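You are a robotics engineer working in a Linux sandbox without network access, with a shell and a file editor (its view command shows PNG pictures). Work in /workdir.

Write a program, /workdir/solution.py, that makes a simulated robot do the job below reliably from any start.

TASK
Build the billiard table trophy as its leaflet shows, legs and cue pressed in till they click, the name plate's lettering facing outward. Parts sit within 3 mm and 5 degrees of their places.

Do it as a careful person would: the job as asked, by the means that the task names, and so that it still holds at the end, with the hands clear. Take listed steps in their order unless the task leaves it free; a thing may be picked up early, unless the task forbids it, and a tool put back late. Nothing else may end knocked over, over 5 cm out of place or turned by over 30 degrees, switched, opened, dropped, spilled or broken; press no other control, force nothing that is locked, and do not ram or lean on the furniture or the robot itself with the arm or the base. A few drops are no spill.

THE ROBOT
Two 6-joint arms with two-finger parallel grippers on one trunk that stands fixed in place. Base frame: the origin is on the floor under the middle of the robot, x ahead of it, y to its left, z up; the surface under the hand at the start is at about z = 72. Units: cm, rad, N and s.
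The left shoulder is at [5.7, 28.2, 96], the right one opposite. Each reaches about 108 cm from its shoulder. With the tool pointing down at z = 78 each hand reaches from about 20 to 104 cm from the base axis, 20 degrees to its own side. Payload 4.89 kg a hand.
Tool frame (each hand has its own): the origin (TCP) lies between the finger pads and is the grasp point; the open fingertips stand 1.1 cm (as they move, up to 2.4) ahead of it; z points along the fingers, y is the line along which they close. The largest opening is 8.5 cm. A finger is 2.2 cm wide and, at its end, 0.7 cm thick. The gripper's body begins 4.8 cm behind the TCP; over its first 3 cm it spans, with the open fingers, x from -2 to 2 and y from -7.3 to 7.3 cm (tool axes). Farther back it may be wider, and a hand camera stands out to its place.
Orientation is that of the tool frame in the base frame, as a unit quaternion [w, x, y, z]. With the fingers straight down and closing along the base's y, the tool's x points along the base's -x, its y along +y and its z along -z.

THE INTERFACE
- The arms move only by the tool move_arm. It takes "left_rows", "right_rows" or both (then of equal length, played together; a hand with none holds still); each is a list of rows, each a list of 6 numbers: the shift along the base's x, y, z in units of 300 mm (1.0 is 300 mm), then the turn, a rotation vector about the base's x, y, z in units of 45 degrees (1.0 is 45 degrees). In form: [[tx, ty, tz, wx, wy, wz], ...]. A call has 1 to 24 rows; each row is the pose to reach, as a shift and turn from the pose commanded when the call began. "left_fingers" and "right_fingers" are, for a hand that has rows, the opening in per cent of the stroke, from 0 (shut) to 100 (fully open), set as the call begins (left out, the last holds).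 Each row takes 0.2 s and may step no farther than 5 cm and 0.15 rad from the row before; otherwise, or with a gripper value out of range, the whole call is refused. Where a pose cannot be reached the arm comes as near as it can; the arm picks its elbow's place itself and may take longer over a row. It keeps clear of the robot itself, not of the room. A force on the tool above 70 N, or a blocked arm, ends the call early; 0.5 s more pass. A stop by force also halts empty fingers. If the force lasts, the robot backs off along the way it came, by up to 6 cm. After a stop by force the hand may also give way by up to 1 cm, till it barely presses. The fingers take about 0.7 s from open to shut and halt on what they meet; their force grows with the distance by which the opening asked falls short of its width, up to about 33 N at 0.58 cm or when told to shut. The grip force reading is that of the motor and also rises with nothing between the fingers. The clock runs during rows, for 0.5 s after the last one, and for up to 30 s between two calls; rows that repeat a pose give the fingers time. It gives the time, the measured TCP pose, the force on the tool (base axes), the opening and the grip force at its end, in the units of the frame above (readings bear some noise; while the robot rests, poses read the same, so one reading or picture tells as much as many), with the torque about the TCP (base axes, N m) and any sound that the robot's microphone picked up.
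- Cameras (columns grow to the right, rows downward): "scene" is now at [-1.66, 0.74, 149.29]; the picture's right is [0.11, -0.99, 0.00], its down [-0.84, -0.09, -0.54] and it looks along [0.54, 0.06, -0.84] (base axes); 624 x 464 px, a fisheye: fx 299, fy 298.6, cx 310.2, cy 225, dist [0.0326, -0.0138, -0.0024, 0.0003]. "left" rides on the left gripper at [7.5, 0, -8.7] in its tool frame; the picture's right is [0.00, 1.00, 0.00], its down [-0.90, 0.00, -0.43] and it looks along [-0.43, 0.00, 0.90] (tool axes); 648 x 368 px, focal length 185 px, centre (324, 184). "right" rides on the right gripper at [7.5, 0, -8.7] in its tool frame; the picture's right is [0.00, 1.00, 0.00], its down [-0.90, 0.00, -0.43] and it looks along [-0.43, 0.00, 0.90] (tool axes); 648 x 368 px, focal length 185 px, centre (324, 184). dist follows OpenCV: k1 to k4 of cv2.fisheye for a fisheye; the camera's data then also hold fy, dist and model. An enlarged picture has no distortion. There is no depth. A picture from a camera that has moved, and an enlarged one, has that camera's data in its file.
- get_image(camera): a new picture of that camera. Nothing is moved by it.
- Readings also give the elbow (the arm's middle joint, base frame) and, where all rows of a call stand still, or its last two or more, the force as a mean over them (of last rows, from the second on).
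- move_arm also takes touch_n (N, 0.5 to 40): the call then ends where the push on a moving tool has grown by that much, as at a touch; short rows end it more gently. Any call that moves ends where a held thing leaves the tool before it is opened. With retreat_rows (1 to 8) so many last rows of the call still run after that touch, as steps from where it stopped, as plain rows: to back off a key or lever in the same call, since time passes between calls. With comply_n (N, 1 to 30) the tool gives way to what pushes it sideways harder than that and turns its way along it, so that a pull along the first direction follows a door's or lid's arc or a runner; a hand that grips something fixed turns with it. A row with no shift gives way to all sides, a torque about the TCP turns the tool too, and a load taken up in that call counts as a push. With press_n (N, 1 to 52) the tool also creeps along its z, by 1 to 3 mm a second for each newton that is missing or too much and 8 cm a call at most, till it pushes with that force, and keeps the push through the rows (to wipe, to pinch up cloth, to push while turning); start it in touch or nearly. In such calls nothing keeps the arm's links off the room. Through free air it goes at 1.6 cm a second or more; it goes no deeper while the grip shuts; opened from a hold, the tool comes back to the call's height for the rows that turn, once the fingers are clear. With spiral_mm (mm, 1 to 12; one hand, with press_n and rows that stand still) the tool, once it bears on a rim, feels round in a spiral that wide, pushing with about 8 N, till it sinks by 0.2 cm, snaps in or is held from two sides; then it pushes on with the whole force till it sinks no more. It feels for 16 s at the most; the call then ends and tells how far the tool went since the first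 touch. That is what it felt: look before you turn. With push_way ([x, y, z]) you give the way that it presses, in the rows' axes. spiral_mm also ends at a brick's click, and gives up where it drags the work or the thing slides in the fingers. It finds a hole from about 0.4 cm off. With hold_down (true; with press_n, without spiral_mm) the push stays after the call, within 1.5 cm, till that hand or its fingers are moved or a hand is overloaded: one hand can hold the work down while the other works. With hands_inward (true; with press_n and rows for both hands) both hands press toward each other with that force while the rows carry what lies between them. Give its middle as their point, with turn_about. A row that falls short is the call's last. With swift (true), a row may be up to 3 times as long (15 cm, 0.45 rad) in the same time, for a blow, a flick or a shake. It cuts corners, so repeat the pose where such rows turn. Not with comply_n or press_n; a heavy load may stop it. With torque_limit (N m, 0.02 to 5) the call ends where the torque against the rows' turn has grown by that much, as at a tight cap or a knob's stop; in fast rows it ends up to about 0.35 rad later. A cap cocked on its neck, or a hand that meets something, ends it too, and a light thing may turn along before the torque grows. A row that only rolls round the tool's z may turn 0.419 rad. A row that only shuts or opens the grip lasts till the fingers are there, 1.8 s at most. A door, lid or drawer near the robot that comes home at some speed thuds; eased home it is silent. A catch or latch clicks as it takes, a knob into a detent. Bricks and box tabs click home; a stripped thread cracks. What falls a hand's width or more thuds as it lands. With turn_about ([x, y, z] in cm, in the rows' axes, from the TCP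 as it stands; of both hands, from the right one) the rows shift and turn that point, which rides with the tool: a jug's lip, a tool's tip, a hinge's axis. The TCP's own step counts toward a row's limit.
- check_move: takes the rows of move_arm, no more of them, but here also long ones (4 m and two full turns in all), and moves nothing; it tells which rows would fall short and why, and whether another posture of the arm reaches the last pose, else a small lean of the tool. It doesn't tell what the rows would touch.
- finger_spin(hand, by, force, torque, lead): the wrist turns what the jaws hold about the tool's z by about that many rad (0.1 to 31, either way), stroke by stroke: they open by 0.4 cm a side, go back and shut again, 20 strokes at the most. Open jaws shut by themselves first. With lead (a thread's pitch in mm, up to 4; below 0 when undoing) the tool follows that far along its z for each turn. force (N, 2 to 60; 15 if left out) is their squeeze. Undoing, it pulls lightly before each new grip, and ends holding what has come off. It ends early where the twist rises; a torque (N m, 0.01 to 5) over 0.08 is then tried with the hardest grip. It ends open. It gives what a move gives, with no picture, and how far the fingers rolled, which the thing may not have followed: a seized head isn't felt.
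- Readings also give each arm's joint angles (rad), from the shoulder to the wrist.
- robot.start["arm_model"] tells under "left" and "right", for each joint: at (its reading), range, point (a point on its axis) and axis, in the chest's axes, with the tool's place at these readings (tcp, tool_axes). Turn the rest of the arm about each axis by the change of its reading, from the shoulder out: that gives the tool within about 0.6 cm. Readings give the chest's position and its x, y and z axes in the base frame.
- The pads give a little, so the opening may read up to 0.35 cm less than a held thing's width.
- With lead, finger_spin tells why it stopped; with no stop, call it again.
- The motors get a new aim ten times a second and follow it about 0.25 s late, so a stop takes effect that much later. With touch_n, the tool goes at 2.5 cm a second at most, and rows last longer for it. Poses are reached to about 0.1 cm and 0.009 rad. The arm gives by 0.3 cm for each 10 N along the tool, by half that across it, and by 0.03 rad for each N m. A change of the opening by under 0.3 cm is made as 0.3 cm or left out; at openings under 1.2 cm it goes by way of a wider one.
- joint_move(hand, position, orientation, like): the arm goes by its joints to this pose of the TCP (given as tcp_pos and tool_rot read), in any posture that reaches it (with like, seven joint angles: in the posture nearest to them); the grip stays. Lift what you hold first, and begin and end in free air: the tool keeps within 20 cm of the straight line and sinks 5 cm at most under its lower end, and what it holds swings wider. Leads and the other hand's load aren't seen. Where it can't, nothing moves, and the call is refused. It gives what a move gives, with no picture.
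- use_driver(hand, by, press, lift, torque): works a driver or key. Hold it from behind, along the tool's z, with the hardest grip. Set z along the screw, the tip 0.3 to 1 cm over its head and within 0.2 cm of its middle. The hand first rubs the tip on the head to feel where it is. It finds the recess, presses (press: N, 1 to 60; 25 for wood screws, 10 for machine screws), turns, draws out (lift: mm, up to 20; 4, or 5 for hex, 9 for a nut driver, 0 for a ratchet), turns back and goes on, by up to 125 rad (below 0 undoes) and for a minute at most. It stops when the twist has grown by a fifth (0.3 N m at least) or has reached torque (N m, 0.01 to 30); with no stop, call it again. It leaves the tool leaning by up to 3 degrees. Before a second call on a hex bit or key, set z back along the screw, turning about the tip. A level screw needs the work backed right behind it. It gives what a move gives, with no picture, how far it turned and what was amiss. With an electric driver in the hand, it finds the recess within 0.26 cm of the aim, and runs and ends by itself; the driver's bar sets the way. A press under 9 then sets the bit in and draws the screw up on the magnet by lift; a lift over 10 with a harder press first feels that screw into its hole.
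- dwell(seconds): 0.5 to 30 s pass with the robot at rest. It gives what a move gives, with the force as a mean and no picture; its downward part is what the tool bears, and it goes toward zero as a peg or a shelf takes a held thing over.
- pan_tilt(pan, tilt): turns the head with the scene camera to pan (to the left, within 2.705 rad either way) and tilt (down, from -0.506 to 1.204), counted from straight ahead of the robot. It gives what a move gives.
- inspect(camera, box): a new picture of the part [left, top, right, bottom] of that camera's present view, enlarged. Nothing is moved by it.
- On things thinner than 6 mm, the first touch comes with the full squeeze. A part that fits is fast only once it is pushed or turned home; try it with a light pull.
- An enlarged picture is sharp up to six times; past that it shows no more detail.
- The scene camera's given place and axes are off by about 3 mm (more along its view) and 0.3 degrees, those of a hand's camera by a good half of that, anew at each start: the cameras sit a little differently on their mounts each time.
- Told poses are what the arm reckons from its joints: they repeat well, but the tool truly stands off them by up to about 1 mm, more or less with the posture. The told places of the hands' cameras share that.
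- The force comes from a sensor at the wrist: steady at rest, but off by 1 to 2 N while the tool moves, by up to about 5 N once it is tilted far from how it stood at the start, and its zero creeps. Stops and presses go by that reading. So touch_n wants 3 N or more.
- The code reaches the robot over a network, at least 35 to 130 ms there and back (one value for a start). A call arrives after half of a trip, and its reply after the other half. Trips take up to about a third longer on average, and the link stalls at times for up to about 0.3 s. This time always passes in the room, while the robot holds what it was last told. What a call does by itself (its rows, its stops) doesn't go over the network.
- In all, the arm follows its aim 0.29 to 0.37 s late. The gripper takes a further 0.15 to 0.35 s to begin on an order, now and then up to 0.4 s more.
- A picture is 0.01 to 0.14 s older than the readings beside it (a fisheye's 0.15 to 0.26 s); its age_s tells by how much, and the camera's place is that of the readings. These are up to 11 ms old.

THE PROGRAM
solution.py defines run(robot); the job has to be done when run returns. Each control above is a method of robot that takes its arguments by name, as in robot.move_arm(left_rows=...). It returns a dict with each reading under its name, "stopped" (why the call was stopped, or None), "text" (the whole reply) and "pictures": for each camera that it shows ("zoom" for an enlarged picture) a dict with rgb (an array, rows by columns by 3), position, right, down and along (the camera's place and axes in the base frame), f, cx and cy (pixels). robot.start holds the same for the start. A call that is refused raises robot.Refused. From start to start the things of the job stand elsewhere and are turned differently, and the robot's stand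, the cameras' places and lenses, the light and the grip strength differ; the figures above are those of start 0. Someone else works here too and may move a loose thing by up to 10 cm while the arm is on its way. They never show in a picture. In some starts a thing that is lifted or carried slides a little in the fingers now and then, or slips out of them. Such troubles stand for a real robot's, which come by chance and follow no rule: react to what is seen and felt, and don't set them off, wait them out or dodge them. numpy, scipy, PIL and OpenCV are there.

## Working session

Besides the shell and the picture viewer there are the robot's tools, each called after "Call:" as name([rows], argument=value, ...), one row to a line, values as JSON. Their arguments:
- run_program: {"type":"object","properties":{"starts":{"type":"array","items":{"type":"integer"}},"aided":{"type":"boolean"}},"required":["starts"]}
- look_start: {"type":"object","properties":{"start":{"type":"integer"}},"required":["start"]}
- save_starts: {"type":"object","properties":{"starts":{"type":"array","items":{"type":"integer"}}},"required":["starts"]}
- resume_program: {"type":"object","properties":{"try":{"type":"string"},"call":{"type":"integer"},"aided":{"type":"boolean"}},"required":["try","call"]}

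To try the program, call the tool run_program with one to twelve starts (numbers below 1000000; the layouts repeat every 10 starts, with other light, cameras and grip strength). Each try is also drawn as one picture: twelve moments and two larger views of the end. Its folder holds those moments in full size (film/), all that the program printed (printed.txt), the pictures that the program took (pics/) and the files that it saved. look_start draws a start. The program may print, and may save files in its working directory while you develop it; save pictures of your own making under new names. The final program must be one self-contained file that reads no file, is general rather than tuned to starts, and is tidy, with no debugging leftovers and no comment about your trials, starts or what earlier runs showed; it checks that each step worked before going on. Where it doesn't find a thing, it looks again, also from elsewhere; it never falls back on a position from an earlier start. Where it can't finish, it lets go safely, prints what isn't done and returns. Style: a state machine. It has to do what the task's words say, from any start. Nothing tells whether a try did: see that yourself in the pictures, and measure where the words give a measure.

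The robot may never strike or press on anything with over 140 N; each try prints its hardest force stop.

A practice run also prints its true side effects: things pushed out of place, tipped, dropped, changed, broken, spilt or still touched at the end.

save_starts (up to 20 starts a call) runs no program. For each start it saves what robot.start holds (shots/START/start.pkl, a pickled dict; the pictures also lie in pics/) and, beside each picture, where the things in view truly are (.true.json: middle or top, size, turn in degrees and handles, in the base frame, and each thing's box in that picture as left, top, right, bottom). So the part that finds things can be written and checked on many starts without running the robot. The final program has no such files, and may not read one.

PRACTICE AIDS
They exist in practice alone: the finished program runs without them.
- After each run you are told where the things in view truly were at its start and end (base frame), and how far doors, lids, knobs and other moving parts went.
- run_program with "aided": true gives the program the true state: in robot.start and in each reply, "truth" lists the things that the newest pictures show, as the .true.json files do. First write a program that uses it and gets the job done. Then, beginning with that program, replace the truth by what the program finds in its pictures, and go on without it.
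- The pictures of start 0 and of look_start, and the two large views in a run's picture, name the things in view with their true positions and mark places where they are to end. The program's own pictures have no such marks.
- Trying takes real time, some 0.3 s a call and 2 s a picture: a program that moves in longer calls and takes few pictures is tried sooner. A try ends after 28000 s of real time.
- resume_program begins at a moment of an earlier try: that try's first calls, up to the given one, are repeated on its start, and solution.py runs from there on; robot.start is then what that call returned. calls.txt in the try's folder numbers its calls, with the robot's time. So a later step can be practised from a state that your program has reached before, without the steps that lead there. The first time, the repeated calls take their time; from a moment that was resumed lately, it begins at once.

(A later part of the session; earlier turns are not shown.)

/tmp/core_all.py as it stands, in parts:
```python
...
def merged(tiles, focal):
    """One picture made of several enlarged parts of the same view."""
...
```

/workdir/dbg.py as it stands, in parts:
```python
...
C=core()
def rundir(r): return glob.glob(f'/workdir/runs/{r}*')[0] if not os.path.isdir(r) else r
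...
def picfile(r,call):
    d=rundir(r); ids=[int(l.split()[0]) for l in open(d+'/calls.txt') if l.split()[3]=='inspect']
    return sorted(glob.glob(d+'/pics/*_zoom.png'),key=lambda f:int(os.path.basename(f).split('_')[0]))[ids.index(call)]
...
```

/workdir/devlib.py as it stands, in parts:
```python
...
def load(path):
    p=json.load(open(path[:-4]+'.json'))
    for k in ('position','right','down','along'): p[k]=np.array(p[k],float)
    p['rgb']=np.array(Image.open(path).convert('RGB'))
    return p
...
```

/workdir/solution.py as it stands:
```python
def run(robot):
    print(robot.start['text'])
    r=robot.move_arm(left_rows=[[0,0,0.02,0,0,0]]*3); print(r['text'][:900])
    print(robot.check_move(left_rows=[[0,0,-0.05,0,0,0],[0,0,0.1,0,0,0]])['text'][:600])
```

```bash
cd /workdir; cat src/i_build.py
```

```text
# ---------------------------------------------------------------------------- the job

class State(Enum):
    SURVEY = auto()         # find the things with the head's camera
    CALIBRATE = auto()      # measure how the hands' cameras sit
    CHOOSE = auto()         # plan the next part's grip, or clear the way for it
    SEARCH = auto()         # look for a missing part with a hand's camera
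    APPROACH = auto()       # measure the part from close by
    GRASP = auto()
    CARRY = auto()
    ALIGN = auto()          # measure the held part against the work
    INSERT = auto()
    RELEASE = auto()
    PRESS = auto()
    CHECK = auto()          # measure the part in its place
    REVIEW = auto()         # look over the whole trophy
    DONE = auto()


HEAD_AIM = (0.08, 0.82)
SURVEY_TILES = [(90, 60, 470, 440)] + [(u, v, u + 124, v + 124) for v in (240, 128) for u in (126, 354, 240)]
MOST_FAILURES = 8
GRIP_STORIES = [
    # how far a held part may have moved along and about the tool's axes, and how much that is favoured
    ([0.05, 0.1, 0.05, 0.015, 0.008, 0.015], 1.15),
    ([0.5, 0.1, 0.5, 0.015, 0.01, 0.015], 1.07),
    ([0.7, 0.1, 0.7, 0.03, 0.15, 0.03], 1.0),
]
TRIES = [(0, 0), (0, 0), (1, 0), (-1, 0), (2, 0), (-2, 0), (0, 1), (0, -1), (3, 0), (-3, 0)]


class Builder:
    """The state machine: each state is a method that does its work and names the next state."""

    def __init__(self, robot):
        self.rig, self.world, self.steps = Rig(robot), World(), leaflet_steps()
        self.scene, self.scene_error = None, np.eye(4)
        self.spots = []                     # where to look for a missing part
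        self.pick = self.place = None
        self.aside = False                  # the part in hand goes to a spare place
        self.tries = 0

    def run(self):
        state = State.SURVEY
        while state is not State.DONE:
            note('==', state.name, self.step.name if self.step and state is State.CHOOSE else '')  # DBG
            state = getattr(self, state.name.lower())()
            if self.step and self.step.failures > MOST_FAILURES:
                state = State.DONE
        self.finish()

    # ---- what is known

    @property
    def step(self):
        return next((step for step in self.steps if step.part is None), None)

    @property
    def arm(self):
        return self.pick.arm

    @property
    def plinth(self):
        return self.world.named('plinth')[0]

    @property
    def work(self):
        return self.world.named('plinth') + [step.part for step in self.steps if step.part]

    @property
    def goal(self):
        return self.plinth.pose @ self.step.seat

    @property
    def entry(self):
        return 0 if self.aside else self.step.entry

    @property
    def holding(self):
        return self.pick is not None and self.arm.width > 0.2 and self.arm.reading('grasp_force') > 8

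    def loose(self, *kinds):
        kinds = kinds or {step.kind for step in self.steps}
        return [thing for thing in self.world.named(*kinds) if thing not in self.work]

    def failed(self, why, state):
        print(f'{self.step.name}: {why}')
        note('!!', why)  # DBG
        self.step.failures += 1
        return state

    def missed(self, thing, why):
        """Strikes out a thing that is not where it should be, and has it searched for round there."""
        self.world.things.remove(thing)
        self.spots = [thing.middle]
        return self.failed(why, State.SEARCH)

    def lost(self):
        self.pick.thing.pose = self.arm.pose @ self.pick.held
        self.arm.move(within_reach(self.arm, raised(self.arm.pose, 3)))
        return self.missed(self.pick.thing, 'slipped out of the fingers')

    # ---- measuring

    def move_work(self, plinth_pose):
        change = plinth_pose @ inv(self.plinth.pose)
        for thing in self.work:
            thing.pose = change @ thing.pose
        if self.place and not self.aside:
            self.place.goal = change @ self.place.goal

    def measure_work(self, views, slack=0.3):
        shape = assembly(*[step for step in self.steps if step.part])
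        sigma = [slack, slack, 0.08, 0.003, 0.003, slack / 20]
        fit = fit_shape(shape, self.plinth.pose, views, sigma, solids_of(self.world.but(*self.work)))
        note('  work q', fit.quality, 'moved', (inv(self.plinth.pose) @ fit.pose))  # DBG
        if fit.quality > 0.4:
            self.move_work(fit.pose)
        return fit.quality > 0.4

    def measure_held(self):
        """Brings the held part's pose in the hand up to date; gives the view if it showed the part."""
        pick, tool, thing = self.pick, self.arm.pose, self.pick.thing
        thing.pose = tool @ pick.held
        frame = tool @ pose((0, 0, tip_ahead(pick.width) - 0.6))
        view = self.arm.look(thing.points, 1.5)
        fits = [judged(thing.kind, thing.pose, [view], sigma, self.world.but(thing), frame) for sigma, _ in GRIP_STORIES]
        found = fits[np.argmax([fit.merit * favour for fit, (_, favour) in zip(fits, GRIP_STORIES)])]
        note('  held', fits.index(found), np.array([f.merit for f in fits]), inv(frame) @ found.pose @ inv(thing.pose) @ frame)  # DBG
        if found.merit < 0.15:
            return None
        thing.pose, pick.held = found.pose, inv(tool) @ found.pose
        return view

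    # ---- ways through the air

    def travel(self, arm, goal, width=None):
        """Takes the hand to the goal, the other one having made room; gives the reason for a stop."""
        for other in self.rig.arms:
            if other is not arm and gap_between(other.pose, other.parked)[0] > 2:
                self.follow(other, other.parked)
        return self.follow(arm, goal, width)

    def follow(self, arm, goal, width=None):
        load = self.pick.thing if self.holding and arm is self.arm else None
        balls = Shape.rows(carry(self.pick.held, load.shape.points[::3]), [0]) if load else np.zeros((0, 4))
        corners, lack = route(arm, arm.pose, goal, max(arm.width, width or 0), balls, self.world.obstacles(load))
        if lack > 0.05: note('  route', len(corners), 'top', max(c[2, 3] for c in corners), 'lack', lack, goal)  # DBG
        return arm.move(*corners, width=width)

    def lookout(self, arm, tool, width):
        """The tool's pose, raised till the hand is well clear."""
        obstacles = self.world.obstacles()
        for height in range(25):
            T = within_reach(arm, raised(tool, height))
            if obstacles.clearance(hand_balls(arm, T, width)) > 1.2:
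                break
        return T

    def view_from_above(self, arm, spot, height, spin=0, tilt=0):
        """Takes the open hand to where its camera looks down on the spot."""
        yaw = deg(spin) - arm.posture(oriented(spot, 0)).spin
        tool = oriented(spot, yaw) @ pose(turn=(0, deg(tilt), 0)) @ pose((-2, 0, -height))
        return self.travel(arm, self.lookout(arm, tool, STROKE), STROKE)

    # ---- planning

    def cheapest(self, parts, goals, arms=None, *left_out):
        """The best pick of any of the parts, for the goals or, with none given, for a spare place."""
        best = None
        for part in parts:
            obstacles = self.world.obstacles(part, *left_out)
            best = best_pick(arms or self.rig.arms, part, goals or self.spare_places(part), obstacles,
                             best.cost if best else np.inf) or best
        return best

    def clearing(self, parts):
        """A pick that frees one of the parts: of a loose thing in its way, or of itself."""
        for part in parts:
            for other in self.loose():
                close = other is not part and other.kind not in ('cue', 'plate') and other.solids.distances(part.points).min() < 3
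                pick = close and self.cheapest([part], [self.goal], None, other) and self.cheapest([other], None)
                if pick:
                    return pick
        return self.cheapest(parts, None)

    def spare_places(self, thing):
        """Poses in which the thing can wait: a ball in a hole of the holder, all else on a free part of the bench."""
        others = solids_of(self.world.but(thing, *self.world.named('holder')))
        seats = [holder.pose @ seat for holder in self.world.named('holder') for seat in IN_HOLDER[BALLS[0]]]
        seats = [seat for seat in seats if thing.kind in BALLS and others.distances(seat[None, :3, 3]).min() > 2.5]
        places = bench_grid([self.world.area[0] + 12, (80, 45)], 4.0).reshape(-1, 3)
        room = solids_of(self.world.but(thing)).distances(places + Z).min(0)
        fitness = np.minimum(room, thing.shape.size + 7) - 0.04 * np.linalg.norm(places - thing.middle, axis=1)
        rest = resting(thing.kind, LYING if thing.kind in TURNED else UPRIGHT)
        return seats or [flat(*places[fitness.argmax()], yaw) @ rest for yaw in np.arange(8) * deg(45)]

    # ---- the states

    def survey(self):
        for arm in self.rig.arms:
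            if self.world.things:
                self.follow(arm, arm.parked)
            else:
                arm.move(raised(arm.pose, arm.parked[2, 3] - arm.pose[2, 3]), arm.parked)
        self.rig.order('pan_tilt', pan=HEAD_AIM[0], tilt=HEAD_AIM[1])
        self.rig.order('dwell', seconds=0.5)
        tiles = [self.rig.enlarged('scene', box) for box in SURVEY_TILES]
        bench = bench_colour(self.rig.robot.start['pictures']['scene']['rgb'])
        self.scene = View(merged(tiles, 1400), bench, self.scene_error)
        if not self.world.things:
            self.world.area = bench_area(self.scene)
        self.world.forget_moved(self.scene, *self.work)
        known = list(self.world.things)  # DBG
        doubtful = self.world.discover(self.scene, self.world.area)
        note('  ', ' '.join('%s(%.0f %.0f %.0f)%.0f' % (t.kind[:2] + t.kind[-1], *t.middle, 100 * t.merit) for t in self.world.but(*known)))  # DBG
        pickle.dump((self.world.area, [(t.kind, t.pose, t.merit) for t in self.world.things]), open('world%d.pkl' % CLOCK[1], 'wb'))  # DBG
        KEEP[0] = 1  # DBG
        sweep = bench_grid([self.world.area[0] + 10, (98, 58)], 22).reshape(-1, 3)
        self.spots = [thing.middle for thing in doubtful if thing.kind == self.step.kind][:4] + list(sweep)
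        if not self.world.named('plinth'):
            return self.failed('the plinth is not to be seen', State.SURVEY)
        return State.CHOOSE if all(arm.calibrated for arm in self.rig.arms) else State.CALIBRATE

    def calibrate(self):
        before = self.plinth.middle
        for arm in self.rig.arms:
            views, fits = [], []
            for height, spin, tilt in ((13, -110, 0), (11, 0, 0), (9, 0, -25), (13, 110, 0)):
                self.view_from_above(arm, self.plinth.middle, height, spin, tilt)
                view = arm.look(self.plinth.points)
                fit = fit_shape(SHAPES['plinth'], self.plinth.pose, [view], [0.6, 0.6, 0.3, 0.006, 0.006, 0.02],
                                solids_of(self.world.but(self.plinth)))
                if fit.quality > 0.4:
                    views.append(view)
                    fits.append(fit)
            if len(fits) < 3 or max(gap_between(fit.pose, fits[-1].pose)[0] for fit in fits) > 1.2:
                self.world.things.remove(self.plinth)
                return self.failed('the plinth has moved', State.SURVEY)
            arm.camera_error, self.plinth.pose = camera_error(views, fits)
            arm.calibrated = self.plinth.exact = True
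            note('  camera', arm.name, arm.camera_error, self.plinth.pose, np.array([f.quality for f in fits]))  # DBG
        shift = pose((self.plinth.middle - before) * [1, 1, 0])
        self.scene_error = inv(self.scene.told) @ shift @ self.scene.camera
        for thing in self.world.but(self.plinth):
            thing.pose = shift @ thing.pose
        return State.CHOOSE

    def choose(self):
        if self.step is None:
            return State.REVIEW
        self.place, self.aside = None, False
        parts = self.loose(self.step.kind)
        if not parts:
            return State.SEARCH if self.spots else self.failed('not found', State.SURVEY)
        self.pick = self.cheapest(parts, [self.goal])
        if self.pick is None:
            self.aside = True
            self.pick = self.clearing(parts)
        if self.pick is None:
            self.spots = [part.middle for part in parts]
            return self.failed('no free grip', State.SEARCH)
        note('  pick', self.arm.name, self.pick.thing.kind, self.pick.tool, 'cost', self.pick.cost, 'ASIDE' * self.aside)  # DBG
        return State.APPROACH

    def search(self):
        spot = self.spots.pop(0) * [1, 1, 0] + BENCH_Z * Z
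        arm = min(self.rig.arms, key=lambda arm: np.linalg.norm(arm.shoulder - spot))
        self.view_from_above(arm, spot, 14)
        area = spot[:2] + [[-13], [13]]
        view = arm.look(bench_grid(area, 13).reshape(-1, 3), tiles=3)
        KEEP[0] = 0  # DBG
        self.world.discover(view, area, {step.kind for step in self.steps if step.part is None})
        KEEP[0] = 1  # DBG
        return State.CHOOSE

    def approach(self):
        pick, arm, thing = self.pick, self.arm, self.pick.thing
        if self.travel(arm, self.lookout(arm, pick.backed(6), pick.opening), pick.opening):
            return self.failed('stopped on the way', State.SURVEY)
        views = [arm.look(thing.points, 1.5), arm.look(thing.points, 8)]
        for other in [thing] + self.world.but(thing, *self.work):
            if other.solids.distances(thing.points).min() < 6 and other.shape.size < 16:
                sigma = np.array([0.5, 0.5, 0.25, 0.02, 0.02, 0.6 / other.shape.size])
                found = judged(other.kind, other.pose, views[:1] if other is thing else views, sigma, self.world.but(other))
                note('  near', other.kind, found.pose, 'merit', found.merit, 'seen', found.seen, 'moved', found.middle - other.middle)  # DBG
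                if found.merit > 0.35:
                    other.pose, other.exact = found.pose, True
                elif other is thing:
                    self.world.refuted.append(thing)
                    return self.missed(thing, 'not where it was')
        self.pick = self.cheapest([thing], None if self.aside else [self.goal], [arm])
        if self.pick is None:
            return State.CHOOSE
        note('  pick', self.pick.tool, 'cost', self.pick.cost, 'open', self.pick.opening)  # DBG
        return State.GRASP

    def grasp(self):
        pick, arm = self.pick, self.arm
        if not (self.travel(arm, pick.backed(4.5), pick.opening) or arm.feel(pick.backed(1.5), step=0.4)):
            arm.settle(pick.backed(1.5))
            arm.feel(pick.tool)
        note('  down', inv(pick.tool) @ arm.pose)  # DBG
        if gap_between(arm.pose, pick.tool)[0] < 0.3:
            arm.grip(0)
            note('  width', arm.width, pick.width, arm.reading('grasp_force'), arm.reading('ft_force'))  # DBG
            if self.holding and abs(arm.width + 0.1 - pick.width) < 0.4:
                short = (inv(pick.tool) @ arm.pose)[:3, 3] * [1, 0, 1]
                pick.held = shifted(pick.held, -short)
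                self.spots, self.tries, self.step.snapped = [], 0, False
                arm.move(raised(arm.pose, 2.5), step=0.5)
                return State.CARRY
            arm.grip(pick.opening)
        arm.move(pick.backed(2), pick.backed(4.5), step=1.0)
        return self.failed('no grip', State.APPROACH)

    def carry(self):
        pick, arm, thing = self.pick, self.arm, self.pick.thing
        if not self.holding:
            return self.lost()
        self.measure_held()
        goals = self.spare_places(thing) if self.aside else [self.goal]
        self.place = best_place(arm, thing.kind, pick.held, arm.width, goals, self.world.obstacles(thing))
        if self.place is None:
            state = State.DONE if self.aside else State.CARRY
            self.aside = True
            return self.failed('cannot be set down as it is held', state)
        note('  place', self.place.tool(pick.held), 'drop', self.place.drop, 'cost', self.place.cost)  # DBG
        self.travel(arm, self.place.tool(pick.held, self.entry + 1.5))
        return State.ALIGN

    def gauge(self):
        """Measures the held part and, in the same view, the work."""
        view = self.measure_held()
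        if self.aside:
            return view is not None
        views = [self.arm.look(np.vstack([self.pick.thing.points, self.plinth.points]), 0.5)] + [view] * (view is not None)
        return self.measure_work(views) and view is not None

    def aim(self, height):
        """The tool's pose that has the part so far above its place, or beside it after a failed try."""
        tool = self.place.tool(self.pick.held, height)
        across = unit(tool[:3, 1] * [1, 1, 0])
        return shifted(tool, self.step.play * np.dot(TRIES[self.tries], [np.cross(Z, across), across]))

    def align(self):
        arm = self.arm
        for _ in range(3):
            if not self.holding:
                return self.lost()
            before = self.aim(self.entry + 0.5)
            self.gauge()
            target = self.aim(self.entry + 0.5)
            arm.move(raised(target, max(0, arm.pose[2, 3] - target[2, 3])), target, step=0.5)
            arm.settle(target)
            note('  aligned', self.step.misfit(arm.pose @ self.pick.held, self.place.goal).ravel())  # DBG
            if np.dot(gap_between(before, target), [1, 8]) < 0.4:
                break
        return State.INSERT

    def height_left(self):
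        """How far the held part is above where it is let go."""
        T = self.arm.pose @ self.pick.held
        return (T - self.place.goal)[2, 3] - self.place.drop if self.aside else self.step.misfit(T, self.place.goal)[:, 2].max() - self.place.drop

    def insert(self):
        arm, step, drop = self.arm, self.step, self.place.drop
        clicks = step.kind in TURNED and not self.aside
        wanted = 0.45 if clicks else 0.15
        for force in (4.0, 9.0):
            arm.feel(self.aim(drop or -0.25), force)
            note('  insert', force, 'left', self.height_left(), step.misfit(arm.pose @ self.pick.held, self.place.goal).ravel(), arm.reading('ft_force'))  # DBG
            if self.height_left() < wanted or self.aside:
                break
        if not self.holding:
            return self.lost()
        if not self.aside:
            self.gauge()
            note('  gauged', step.misfit(arm.pose @ self.pick.held, self.place.goal).ravel())  # DBG
        if self.aside or self.height_left() < wanted + 0.1:
            return State.PRESS if clicks and step.kind == 'cue' else State.RELEASE
        arm.move(raised(arm.pose, self.entry + 0.8 - self.height_left()), step=0.3)
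        self.tries += 1
        if self.tries < len(TRIES):
            return State.ALIGN
        self.aside, self.tries = True, 0
        return self.failed('does not go in', State.CARRY)

    def release(self):
        pick, arm = self.pick, self.arm
        pick.thing.pose, pick.thing.exact = self.place.goal, False
        arm.grip(released(arm.width))
        arm.move(raised(arm.pose, max(4.5, pick.thing.points[:, 2].max() - arm.pose[2, 3] + 3.5)), step=0.6)
        return State.CHOOSE if self.aside else State.CHECK

    def press(self):
        arm, step, thing, snaps = self.arm, self.step, self.pick.thing, self.rig.snaps
        if self.holding:
            arm.push(52)
            step.snapped = self.rig.snaps > snaps
            return State.RELEASE
        width, height = (0.9, LEG_SHOULDER + tip_ahead(0.9)) if step.kind == 'leg' else (2.0, thing.shape.high[2] - 4.8)
        spot, obstacles = carry(thing.pose, (0, 0, height)), self.world.obstacles(thing)
        tools = [oriented(spot, yaw) for yaw in np.arange(12) * deg(30)]
        tool = max(tools, key=lambda T: obstacles.clearance(hand_balls(arm, T, width)) - 0.2 * abs(arm.posture(T).spin))
        above = raised(tool, thing.points[:, 2].max() + tip_ahead(width) + 1.5 - tool[2, 3])
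        if not self.travel(arm, above, width):
            arm.settle(above)
            arm.feel(raised(tool, -0.5))
            if abs(arm.pose[2, 3] - tool[2, 3]) < 0.6:
                arm.push(52)
            arm.move(above, step=1.0)
        step.snapped = self.rig.snaps > snaps
        return State.CHECK

    def check(self):
        step, thing, arm = self.step, self.pick.thing, self.arm
        arm.move(self.lookout(arm, raised(arm.pose, 1.5), STROKE), width=STROKE)
        views = [arm.look(thing.points, 1.5), arm.look(np.vstack([thing.points, self.plinth.points]), 0.5)]
        self.measure_work(views)
        found = judged(thing.kind, self.goal, views[:1], [0.2, 0.2, 0.25, 0.03, 0.03, 0.02], self.world.but(thing))
        misfit = step.misfit(found.pose, self.goal)
        note('  placed', inv(self.goal) @ found.pose, 'merit', found.merit, misfit.ravel())  # DBG
        if found.merit < 0.25:
            return self.missed(thing, 'not in its place')
        thing.pose, thing.exact = found.pose, True
        if step.kind in TURNED and not step.snapped and np.abs(misfit).max() < 0.7:
            self.tries += 1
            return self.failed('no click', State.PRESS) if self.tries > 3 else State.PRESS
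        if not step.snapped and np.linalg.norm(misfit, axis=1).max() > 0.25:
            return self.failed('sits badly', State.CHOOSE)
        thing.pose, step.part = self.goal, thing
        return State.CHOOSE

    def review(self):
        return State.DONE

    def finish(self):
        for arm in self.rig.arms:
            self.follow(arm, arm.parked)
        missing = [step.name for step in self.steps if step.part is None]
        print('Not done: ' + ', '.join(missing) if missing else 'The trophy is built.')


def run(robot):
    Builder(robot).run()
```

```bash
cd /workdir; ls runs runs/010* | head -40; cat build.sh ed.py; cat dbg.py; grep -v 'doubt' runs/010*/log.txt | tail -42 | cut -c1-190
```

```text
runs:
002_start1
003_start0
004_start1
005_start0
005_start1
005_start2
005_start3
005_start4
005_start5
005_start6
005_start7
005_start8
005_start9
006_start9
007_start9
008_start2
009_start0
010_start0
011_start0

runs/010_start0:
calls.txt
film
film.png
fits.pkl
log.txt
pics
printed.txt
solution.py
world11.pkl
#!/bin/sh
# build.sh [final]
cd /workdir
if [ "$1" = final ]; then cat src/*.py | grep -v '# DBG$' > solution.py; else cat src/*.py > solution.py; fi
python3 -m py_compile solution.py && wc -l solution.py
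def sub(f,a,b,n=1):
    f=f if '/' in f else [x for x in __import__('glob').glob('/workdir/src/*.py') if x.split('/')[-1].startswith(f)][0]
    s=open(f).read(); assert s.count(a)>=1,(f,a); assert n!=1 or s.count(a)==1,('many',f,a); open(f,'w').write(s.replace(a,b))
def between(f,a,b,new):
    """replaces from the start of a up to the start of b"""
    f=f if '/' in f else [x for x in __import__('glob').glob('/workdir/src/*.py') if x.split('/')[-1].startswith(f)][0]
    s=open(f).read(); assert s.count(a)==1,(f,a,s.count(a)); i=s.index(a); j=s.index(b,i+1) if b else len(s); open(f,'w').write(s[:i]+new+s[j:])
"""dbg.py RUN out idx...   draws recorded fits;  dbg.py RUN list [from to]"""
import sys,pickle,os
from devlib import *
C=core()
def rundir(r): return glob.glob(f'/workdir/runs/{r}*')[0] if not os.path.isdir(r) else r
def records(r):
    out=[]
    with open(rundir(r)+'/fits.pkl','rb') as f:
        while True:
            try: out.append(pickle.load(f))
            except EOFError: return out
def solids(d): return C.Solids(d['poses'],d['halves'],d['kinds'])
def picfile(r,call):
    d=rundir(r); ids=[int(l.split()[0]) for l in open(d+'/calls.txt') if l.split()[3]=='inspect']
    return sorted(glob.glob(d+'/pics/*_zoom.png'),key=lambda f:int(os.path.basename(f).split('_')[0]))[ids.index(call)]
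def views(r,rec):
    out=[]
    for i,cam,bench,bl in rec['views']:
        f=[picfile(r,i)]
        v=C.View(load(f[0]),bench,blockers=solids(bl)); v.camera=cam; out.append(v)
    return out
def shape(kind):
    if kind in C.SHAPES: return C.SHAPES[kind]
    s=C.Shape().add(C.SHAPES['plinth'],np.eye(4))
    for st in C.leaflet_steps()[:kind+1]:
        if st.kind not in C.BALLS: s.add(C.SHAPES[st.kind],st.seat)
    return s.done()
def survey(r,first=None):
    d=rundir(r); L=[l.split() for l in open(d+'/calls.txt')]
    k=[i for i,l in enumerate(L) if l[3]=='pan_tilt'][first or 0]
    ids=[]
    for l in L[k+2:]:
        if l[3]!='inspect': break
        ids.append(int(l[0]))
    return C.View(C.merged([load(picfile(r,i)) for i in ids],1400),C.bench_colour(load(d+'/pics/000_scene.png')['rgb']))
if __name__=='__main__':
    r=sys.argv[1]; R=records(r)
    if sys.argv[2]=='list':
        a,b=map(int,sys.argv[3:5])
        print(' '.join(f"{i}:{x['call']}:{x['kind']}" for i,x in enumerate(R) if a<=x['call']<=b))
    else:
        ims=[]
        for a in sys.argv[2:]:
            call,kind,*k=a.split(':'); k=int(k[0]) if k else 0
            rec=[x for x in R if x['call']==int(call) and str(x['kind']).startswith(kind)][-1]
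            v=views(r,rec)[k]; ims.append(overlay(C,v,[(shape(rec['kind']),rec['pose'],solids(rec['blockers']))],1))
        stack([ims[i:i+2] for i in range(0,len(ims),2)],'/tmp/m.png')
429 618.5   place (42.54 33.08 74.44 | 178.8 0.0 -179.5) drop 0 cost 0.02
430 622.5 == ALIGN 
431 622.5   held 0 [0.72 0.73 0.72] (0.05 -0.07 -0.03 | 0.1 -0.0 -0.2)
435 628.2   aligned [0.02 0.05 0.46]
435 628.2 == INSERT 
436 629.9   insert 4.00 left 0.03 [-0.03 -0.08  0.03] [-0.7, 0.0, 0.4]
436 629.9 == RELEASE 
438 633.8 == CHOOSE front left leg
438 633.8   pick left leg (43.00 35.32 74.71 | -180.0 -45.0 -90.0) cost 0.89 
438 633.8 == APPROACH 
441 638.7   near leg (43.02 30.10 73.08 | -88.5 45.0 1.0) merit 0.75 seen 1.00 moved [ 0.03 -0.    0.02]
441 638.7   pick (43.03 35.32 74.73 | -180.0 -45.0 -90.1) cost 0.89 open 3.17
441 638.7 == GRASP 
444 645.1   down (-0.01 -0.06 -0.05 | 0.3 0.0 -0.1)
445 646.6   width 2.29 2.27 33.20 [-3.0, 1.2, -0.8]
446 648.6 == CARRY 
447 648.6   held 0 [0.91 0.91 0.91] (0.05 0.10 0.03 | 0.1 0.1 -0.1)
447 648.6   place (65.37 17.27 77.23 | 179.2 44.9 165.0) drop 0 cost 0.68
447 648.6   route 3 top 83.24 lack 1.10 (65.37 17.27 79.93 | 179.2 44.9 165.0)
449 656.8 == ALIGN 
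450 656.8   held 0 [0.06 0.07 0.06] (0.02 -0.01 0.02 | -0.4 0.0 0.4)
451 656.8   work q 0.31 moved (-0.81 0.35 0.01 | -0.1 -0.3 0.1)
453 660.8     STOP stopped in row 2 (left hand): the force on the tool passed its limit at 81 N (the readings are from after the 
453 660.8   aligned [ 1.01 -0.11  2.63]
453 660.8 == INSERT 
454 662.0   insert 4.00 left 2.69 [ 1.08 -0.15  2.69] [-1.4, -0.2, 0.4]
455 663.5   insert 9.00 left 2.60 [ 1.04 -0.06  2.6 ] [-1.4, -0.2, 1.3]
456 663.5   held 1 [0.07 0.11 0.09] (0.97 -0.07 -0.99 | 0.6 0.1 -0.5)
457 663.5   work q 0.33 moved (-0.81 0.31 -0.03 | 0.0 -0.2 0.1)
457 663.5   gauged [ 1.04 -0.06  2.6 ]
458 665.5 == ALIGN 
459 665.5   held 2 [0.07 0.07 0.12] (1.11 -0.02 -1.58 | 1.4 -4.1 -1.2)
460 665.5   work q 0.35 moved (-0.80 0.34 -0.06 | 0.0 -0.2 0.1)
464 671.8   aligned [0.29 0.14 0.37]
464 671.8 == INSERT 
465 673.2   insert 4.00 left 0.11 [0.3  0.12 0.11] [-0.3, 1.0, -1.1]
466 673.2   held 2 [0.38 0.56 0.67] (0.38 -0.12 -0.59 | 0.3 -3.2 -0.1)
467 673.2   work q 0.41 moved (-0.73 0.58 0.05 | 0.1 -0.2 0.1)
467 673.2   gauged [-2.18  0.48  0.67]
468 675.6 == ALIGN 
469 675.6   held 0 [0.69 0.69 0.69] (-0.01 0.03 0.03 | -1.0 0.2 0.8)
470 675.6   work q 0.06 moved (0.46 -0.03 0.03 | 0.0 0.0 -0.4)
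```

```bash
cd /workdir; grep -v 'doubt\|near' runs/010*/log.txt | grep -n 'work q\|STOP\|HEARD\|!!' | cut -c1-150 | awk 'NR>8' | head -60; cat runs/010*/printed.txt | tail -5
```

```text
63: 95 182.4   work q 0.97 moved (0.01 -0.00 -0.02 | 0.0 0.1 0.1)
67:100 193.1     STOP stopped in row 2 (left hand): the held thing left the tool; the commanded pose is now the measured one
69:105 197.8   work q 0.96 moved (-0.01 -0.01 -0.02 | -0.1 -0.0 -0.0)
75:111 211.1     HEARD snap
78:116 216.1   work q 0.97 moved (-0.01 0.02 -0.00 | 0.0 -0.0 -0.0)
93:133 246.2   work q 0.91 moved (0.05 -0.07 -0.00 | 0.1 0.0 -0.0)
96:139 251.9   work q 0.93 moved (0.01 0.01 -0.03 | -0.0 0.0 -0.0)
99:145 257.6   work q 0.90 moved (-0.01 -0.01 -0.00 | -0.0 0.0 0.0)
105:150 263.3   work q 0.92 moved (0.01 0.00 0.03 | 0.0 -0.0 -0.0)
109:153 265.5   work q 0.91 moved (-0.01 0.02 -0.03 | 0.0 0.0 -0.0)
115:161 274.6   work q 0.93 moved (-0.01 -0.00 0.01 | -0.0 0.0 -0.0)
119:164 277.0   work q 0.90 moved (0.02 -0.01 0.01 | 0.0 -0.0 -0.0)
125:171 285.3   work q 0.93 moved (0.01 0.00 -0.01 | -0.0 0.0 -0.0)
129:174 287.7   work q 0.88 moved (-0.01 -0.01 0.01 | -0.0 -0.0 0.0)
132:179 296.6     STOP stopped in row 10 (left hand): the arm was blocked (forearm on something outside); the commanded pose is now t
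134:180 300.1     STOP stopped in row 10 (left hand): the arm was blocked (forearm on something outside); the commanded pose is now t
137:182 300.1   work q 0.91 moved (-0.01 0.00 0.01 | 0.1 0.0 -0.0)
141:185 301.7   work q 0.90 moved (-0.00 -0.00 0.01 | -0.0 0.0 0.0)
144:187 306.8     STOP stopped in row 8 (left hand): the arm was blocked (forearm on something outside); the commanded pose is now th
146:188 310.2     STOP stopped in row 10 (left hand): the arm was blocked (forearm on something outside); the commanded pose is now t
149:190 310.2   work q 0.89 moved (0.01 -0.00 -0.03 | -0.1 0.0 0.0)
153:193 312.0   work q 0.92 moved (-0.01 0.02 0.01 | 0.1 -0.0 -0.0)
156:197 315.2   work q 0.91 moved (-0.01 -0.01 -0.00 | 0.0 0.0 -0.0)
159:203 320.7   work q 0.92 moved (0.04 -0.00 0.00 | -0.0 -0.0 0.0)
162:208 328.7     STOP stopped in row 5 (left hand): the arm was blocked (forearm on something outside); the commanded pose is now th
164:209 331.9     STOP stopped in row 9 (left hand): the arm was blocked (forearm on something outside); the commanded pose is now th
167:211 331.9   work q 0.89 moved (-0.02 -0.01 0.01 | -0.0 0.0 0.0)
171:214 333.9   work q 0.93 moved (-0.01 0.01 -0.00 | 0.0 -0.0 0.0)
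174:219 342.0     STOP stopped in row 5 (left hand): the arm was blocked (forearm on something outside); the commanded pose is now th
176:220 345.4     STOP stopped in row 10 (left hand): the arm was blocked (forearm on something outside); the commanded pose is now t
179:222 345.4   work q 0.88 moved (-0.01 -0.01 -0.00 | 0.0 0.0 0.0)
181:223 348.8     STOP stopped in row 7 (left hand): the arm was blocked (forearm on something outside); the commanded pose is now th
184:225 348.8   work q 0.86 moved (0.02 -0.03 0.02 | 0.1 -0.0 -0.0)
190:230 355.5   work q 0.91 moved (-0.05 -0.06 0.00 | -0.1 -0.0 0.1)
194:235 361.8   work q 0.75 moved (-0.10 0.12 0.02 | 1.0 -0.0 -0.2)
196:235 361.8 !! not in its place
212:260 388.4   work q 0.40 moved (-0.31 -0.79 0.11 | -0.2 0.1 -0.1)
218:268 396.9   work q 0.40 moved (-0.36 -0.83 -0.00 | -0.1 0.1 -0.1)
222:271 398.7   work q 0.33 moved (-0.83 -0.06 0.02 | -0.1 0.1 0.0)
228:279 407.7   work q 0.37 moved (-0.85 -0.05 0.01 | -0.1 0.1 0.0)
232:284 414.6   work q 0.25 moved (-0.81 -0.00 0.03 | -0.0 0.1 0.0)
234:284 414.6 !! not in its place
248:307 449.7     STOP stopped in row 5 (left hand): the held thing left the tool; the commanded pose is now the measured one
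251:311 454.3     STOP stopped in row 3 (left hand): the force on the tool passed its limit at 75 N (the readings are from after the 
253:312 455.4     STOP stopped in row 2 (left hand): the held thing left the tool; the commanded pose is now the measured one
254:312 455.4 !! slipped out of the fingers
325:396 583.1     HEARD snap
328:398 583.1   work q 0.32 moved (-0.81 0.37 0.03 | -0.1 -0.3 0.0)
329:401 588.4     HEARD thud
334:405 590.7   work q 0.38 moved (-0.74 0.52 0.08 | -0.0 -0.2 0.1)
338:410 598.4   work q 0.30 moved (-0.72 -0.32 -0.04 | 0.1 -0.2 0.2)
340:410 598.4 !! not in its place
372:451 656.8   work q 0.31 moved (-0.81 0.35 0.01 | -0.1 -0.3 0.1)
373:453 660.8     STOP stopped in row 2 (left hand): the force on the tool passed its limit at 81 N (the readings are from after the 
379:457 663.5   work q 0.33 moved (-0.81 0.31 -0.03 | 0.0 -0.2 0.1)
383:460 665.5   work q 0.35 moved (-0.80 0.34 -0.06 | 0.0 -0.2 0.1)
388:467 673.2   work q 0.41 moved (-0.73 0.58 0.05 | 0.1 -0.2 0.1)
392:470 675.6   work q 0.06 moved (0.46 -0.03 0.03 | 0.0 0.0 -0.4)
    return self._answer()
           ~~~~~~~~~~~~^^
Refused: row 6 steps farther than a row can; nothing moved
```

```bash
cd /workdir; python3 dbg.py 010 list 234 262; python3 dbg.py 010 235:1:1 260:1:0
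```

```text
131:235:1 132:235:leg 133:248:leg 134:248:white ball 135:257:leg 136:257:leg 137:257:leg 138:259:leg 139:259:leg 140:259:leg 141:260:1
```

View /tmp/m.png

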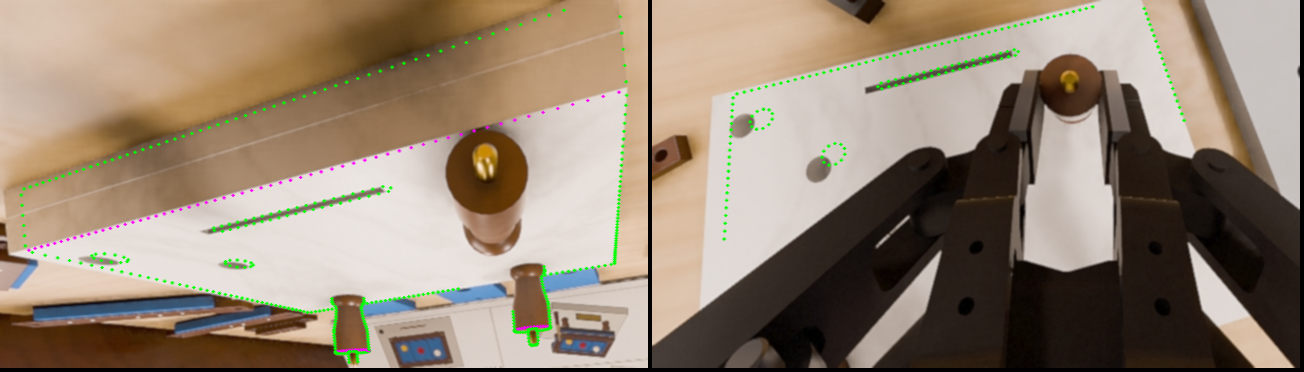

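```bash
cd /workdir; grep -v 'doubt' runs/010*/log.txt | awk '$1>=223 && $1<=262' | cut -c1-170; python3 - <<'E'
import dbg, numpy as np
from PIL import Image
d=dbg.rundir('010')
L=[l.split() for l in open(d+'/calls.txt')]
ids=[int(l[0]) for l in L if l[3]=='inspect' and 236<int(l[0])<247]
print(ids)
from devlib import *
m=dbg.C.merged([load(dbg.picfile('010',i)) for i in ids],500)
Image.fromarray(m['rgb']).save('/tmp/m.png'); print(m['rgb'].shape)
E
```

```text
223 348.8     STOP stopped in row 7 (left hand): the arm was blocked (forearm on something outside); the commanded pose is now th
223 348.8 == ALIGN 
224 348.8   held 0 [0.2  0.19 0.23] (-0.03 -0.01 0.04 | 0.5 -0.1 -1.1)
225 348.8   work q 0.86 moved (0.02 -0.03 0.02 | 0.1 -0.0 -0.0)
226 352.0   aligned [ 0.02 -0.18  1.64]
226 352.0 == INSERT 
227 353.8   insert 4.00 left 1.13 [ 0.04 -0.15  1.13] [-1.6, -1.1, -0.8]
228 355.5   insert 9.00 left 0.77 [-0.02 -0.11  0.77] [-4.3, -1.0, 0.7]
229 355.5   held 2 [0.14 0.14 0.3 ] (0.90 0.02 -1.40 | -0.8 4.0 1.2)
230 355.5   work q 0.91 moved (-0.05 -0.06 0.00 | -0.1 -0.0 0.1)
230 355.5   gauged [-1.86  0.52  0.35]
230 355.5 == RELEASE 
232 359.9 == CHECK 
235 361.8   work q 0.75 moved (-0.10 0.12 0.02 | 1.0 -0.0 -0.2)
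235 361.8   placed (-0.05 0.06 0.16 | 1.1 0.7 -0.0) merit 0.07 [0.06 0.05 0.17]
235 361.8 !! not in its place
235 361.8 == SEARCH 
245 365.2   found leg (66.27 17.55 75.69 | -0.0 89.1 166.5) 0.70
245 365.2 == CHOOSE front left leg
245 365.2   pick left leg (61.19 18.77 77.33 | 180.0 45.0 166.5) cost 0.62 
245 365.2 == APPROACH 
248 370.3   near leg (66.19 17.52 75.73 | -0.0 89.0 166.5) merit 0.69 seen 1.00 moved [-0.08 -0.03  0.05]
248 370.3   near white ball (56.24 18.41 73.09 | 0.0 0.0 1.0) merit 0.82 seen 1.00 moved [0.02 0.04 0.01]
248 370.3   pick (61.12 18.74 77.38 | -180.0 45.0 166.5) cost 0.62 open 3.17
248 370.3 == GRASP 
254 380.2   down (0.04 0.00 -0.05 | 0.1 0.2 -0.3)
255 381.5   width 2.29 2.27 32.60 [-2.0, -0.5, -0.8]
256 383.5 == CARRY 
257 383.5   held 0 [0.66 0.66 0.66] (0.01 0.01 0.04 | -0.6 -0.3 -0.5)
257 383.5   place (67.98 16.73 78.17 | -179.4 -43.2 165.3) drop 0 cost 0.50
257 383.5   route 3 top 82.85 lack 0.36 (67.98 16.73 80.87 | -179.4 -43.2 165.3)
258 388.4 == ALIGN 
259 388.4   held 0 [0.77 0.77 0.69] (-0.03 0.01 0.08 | 0.0 0.2 0.0)
260 388.4   work q 0.40 moved (-0.31 -0.79 0.11 | -0.2 0.1 -0.1)
[237, 238, 239, 240, 241, 242, 243, 244, 245]
(668, 1180, 3)
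```

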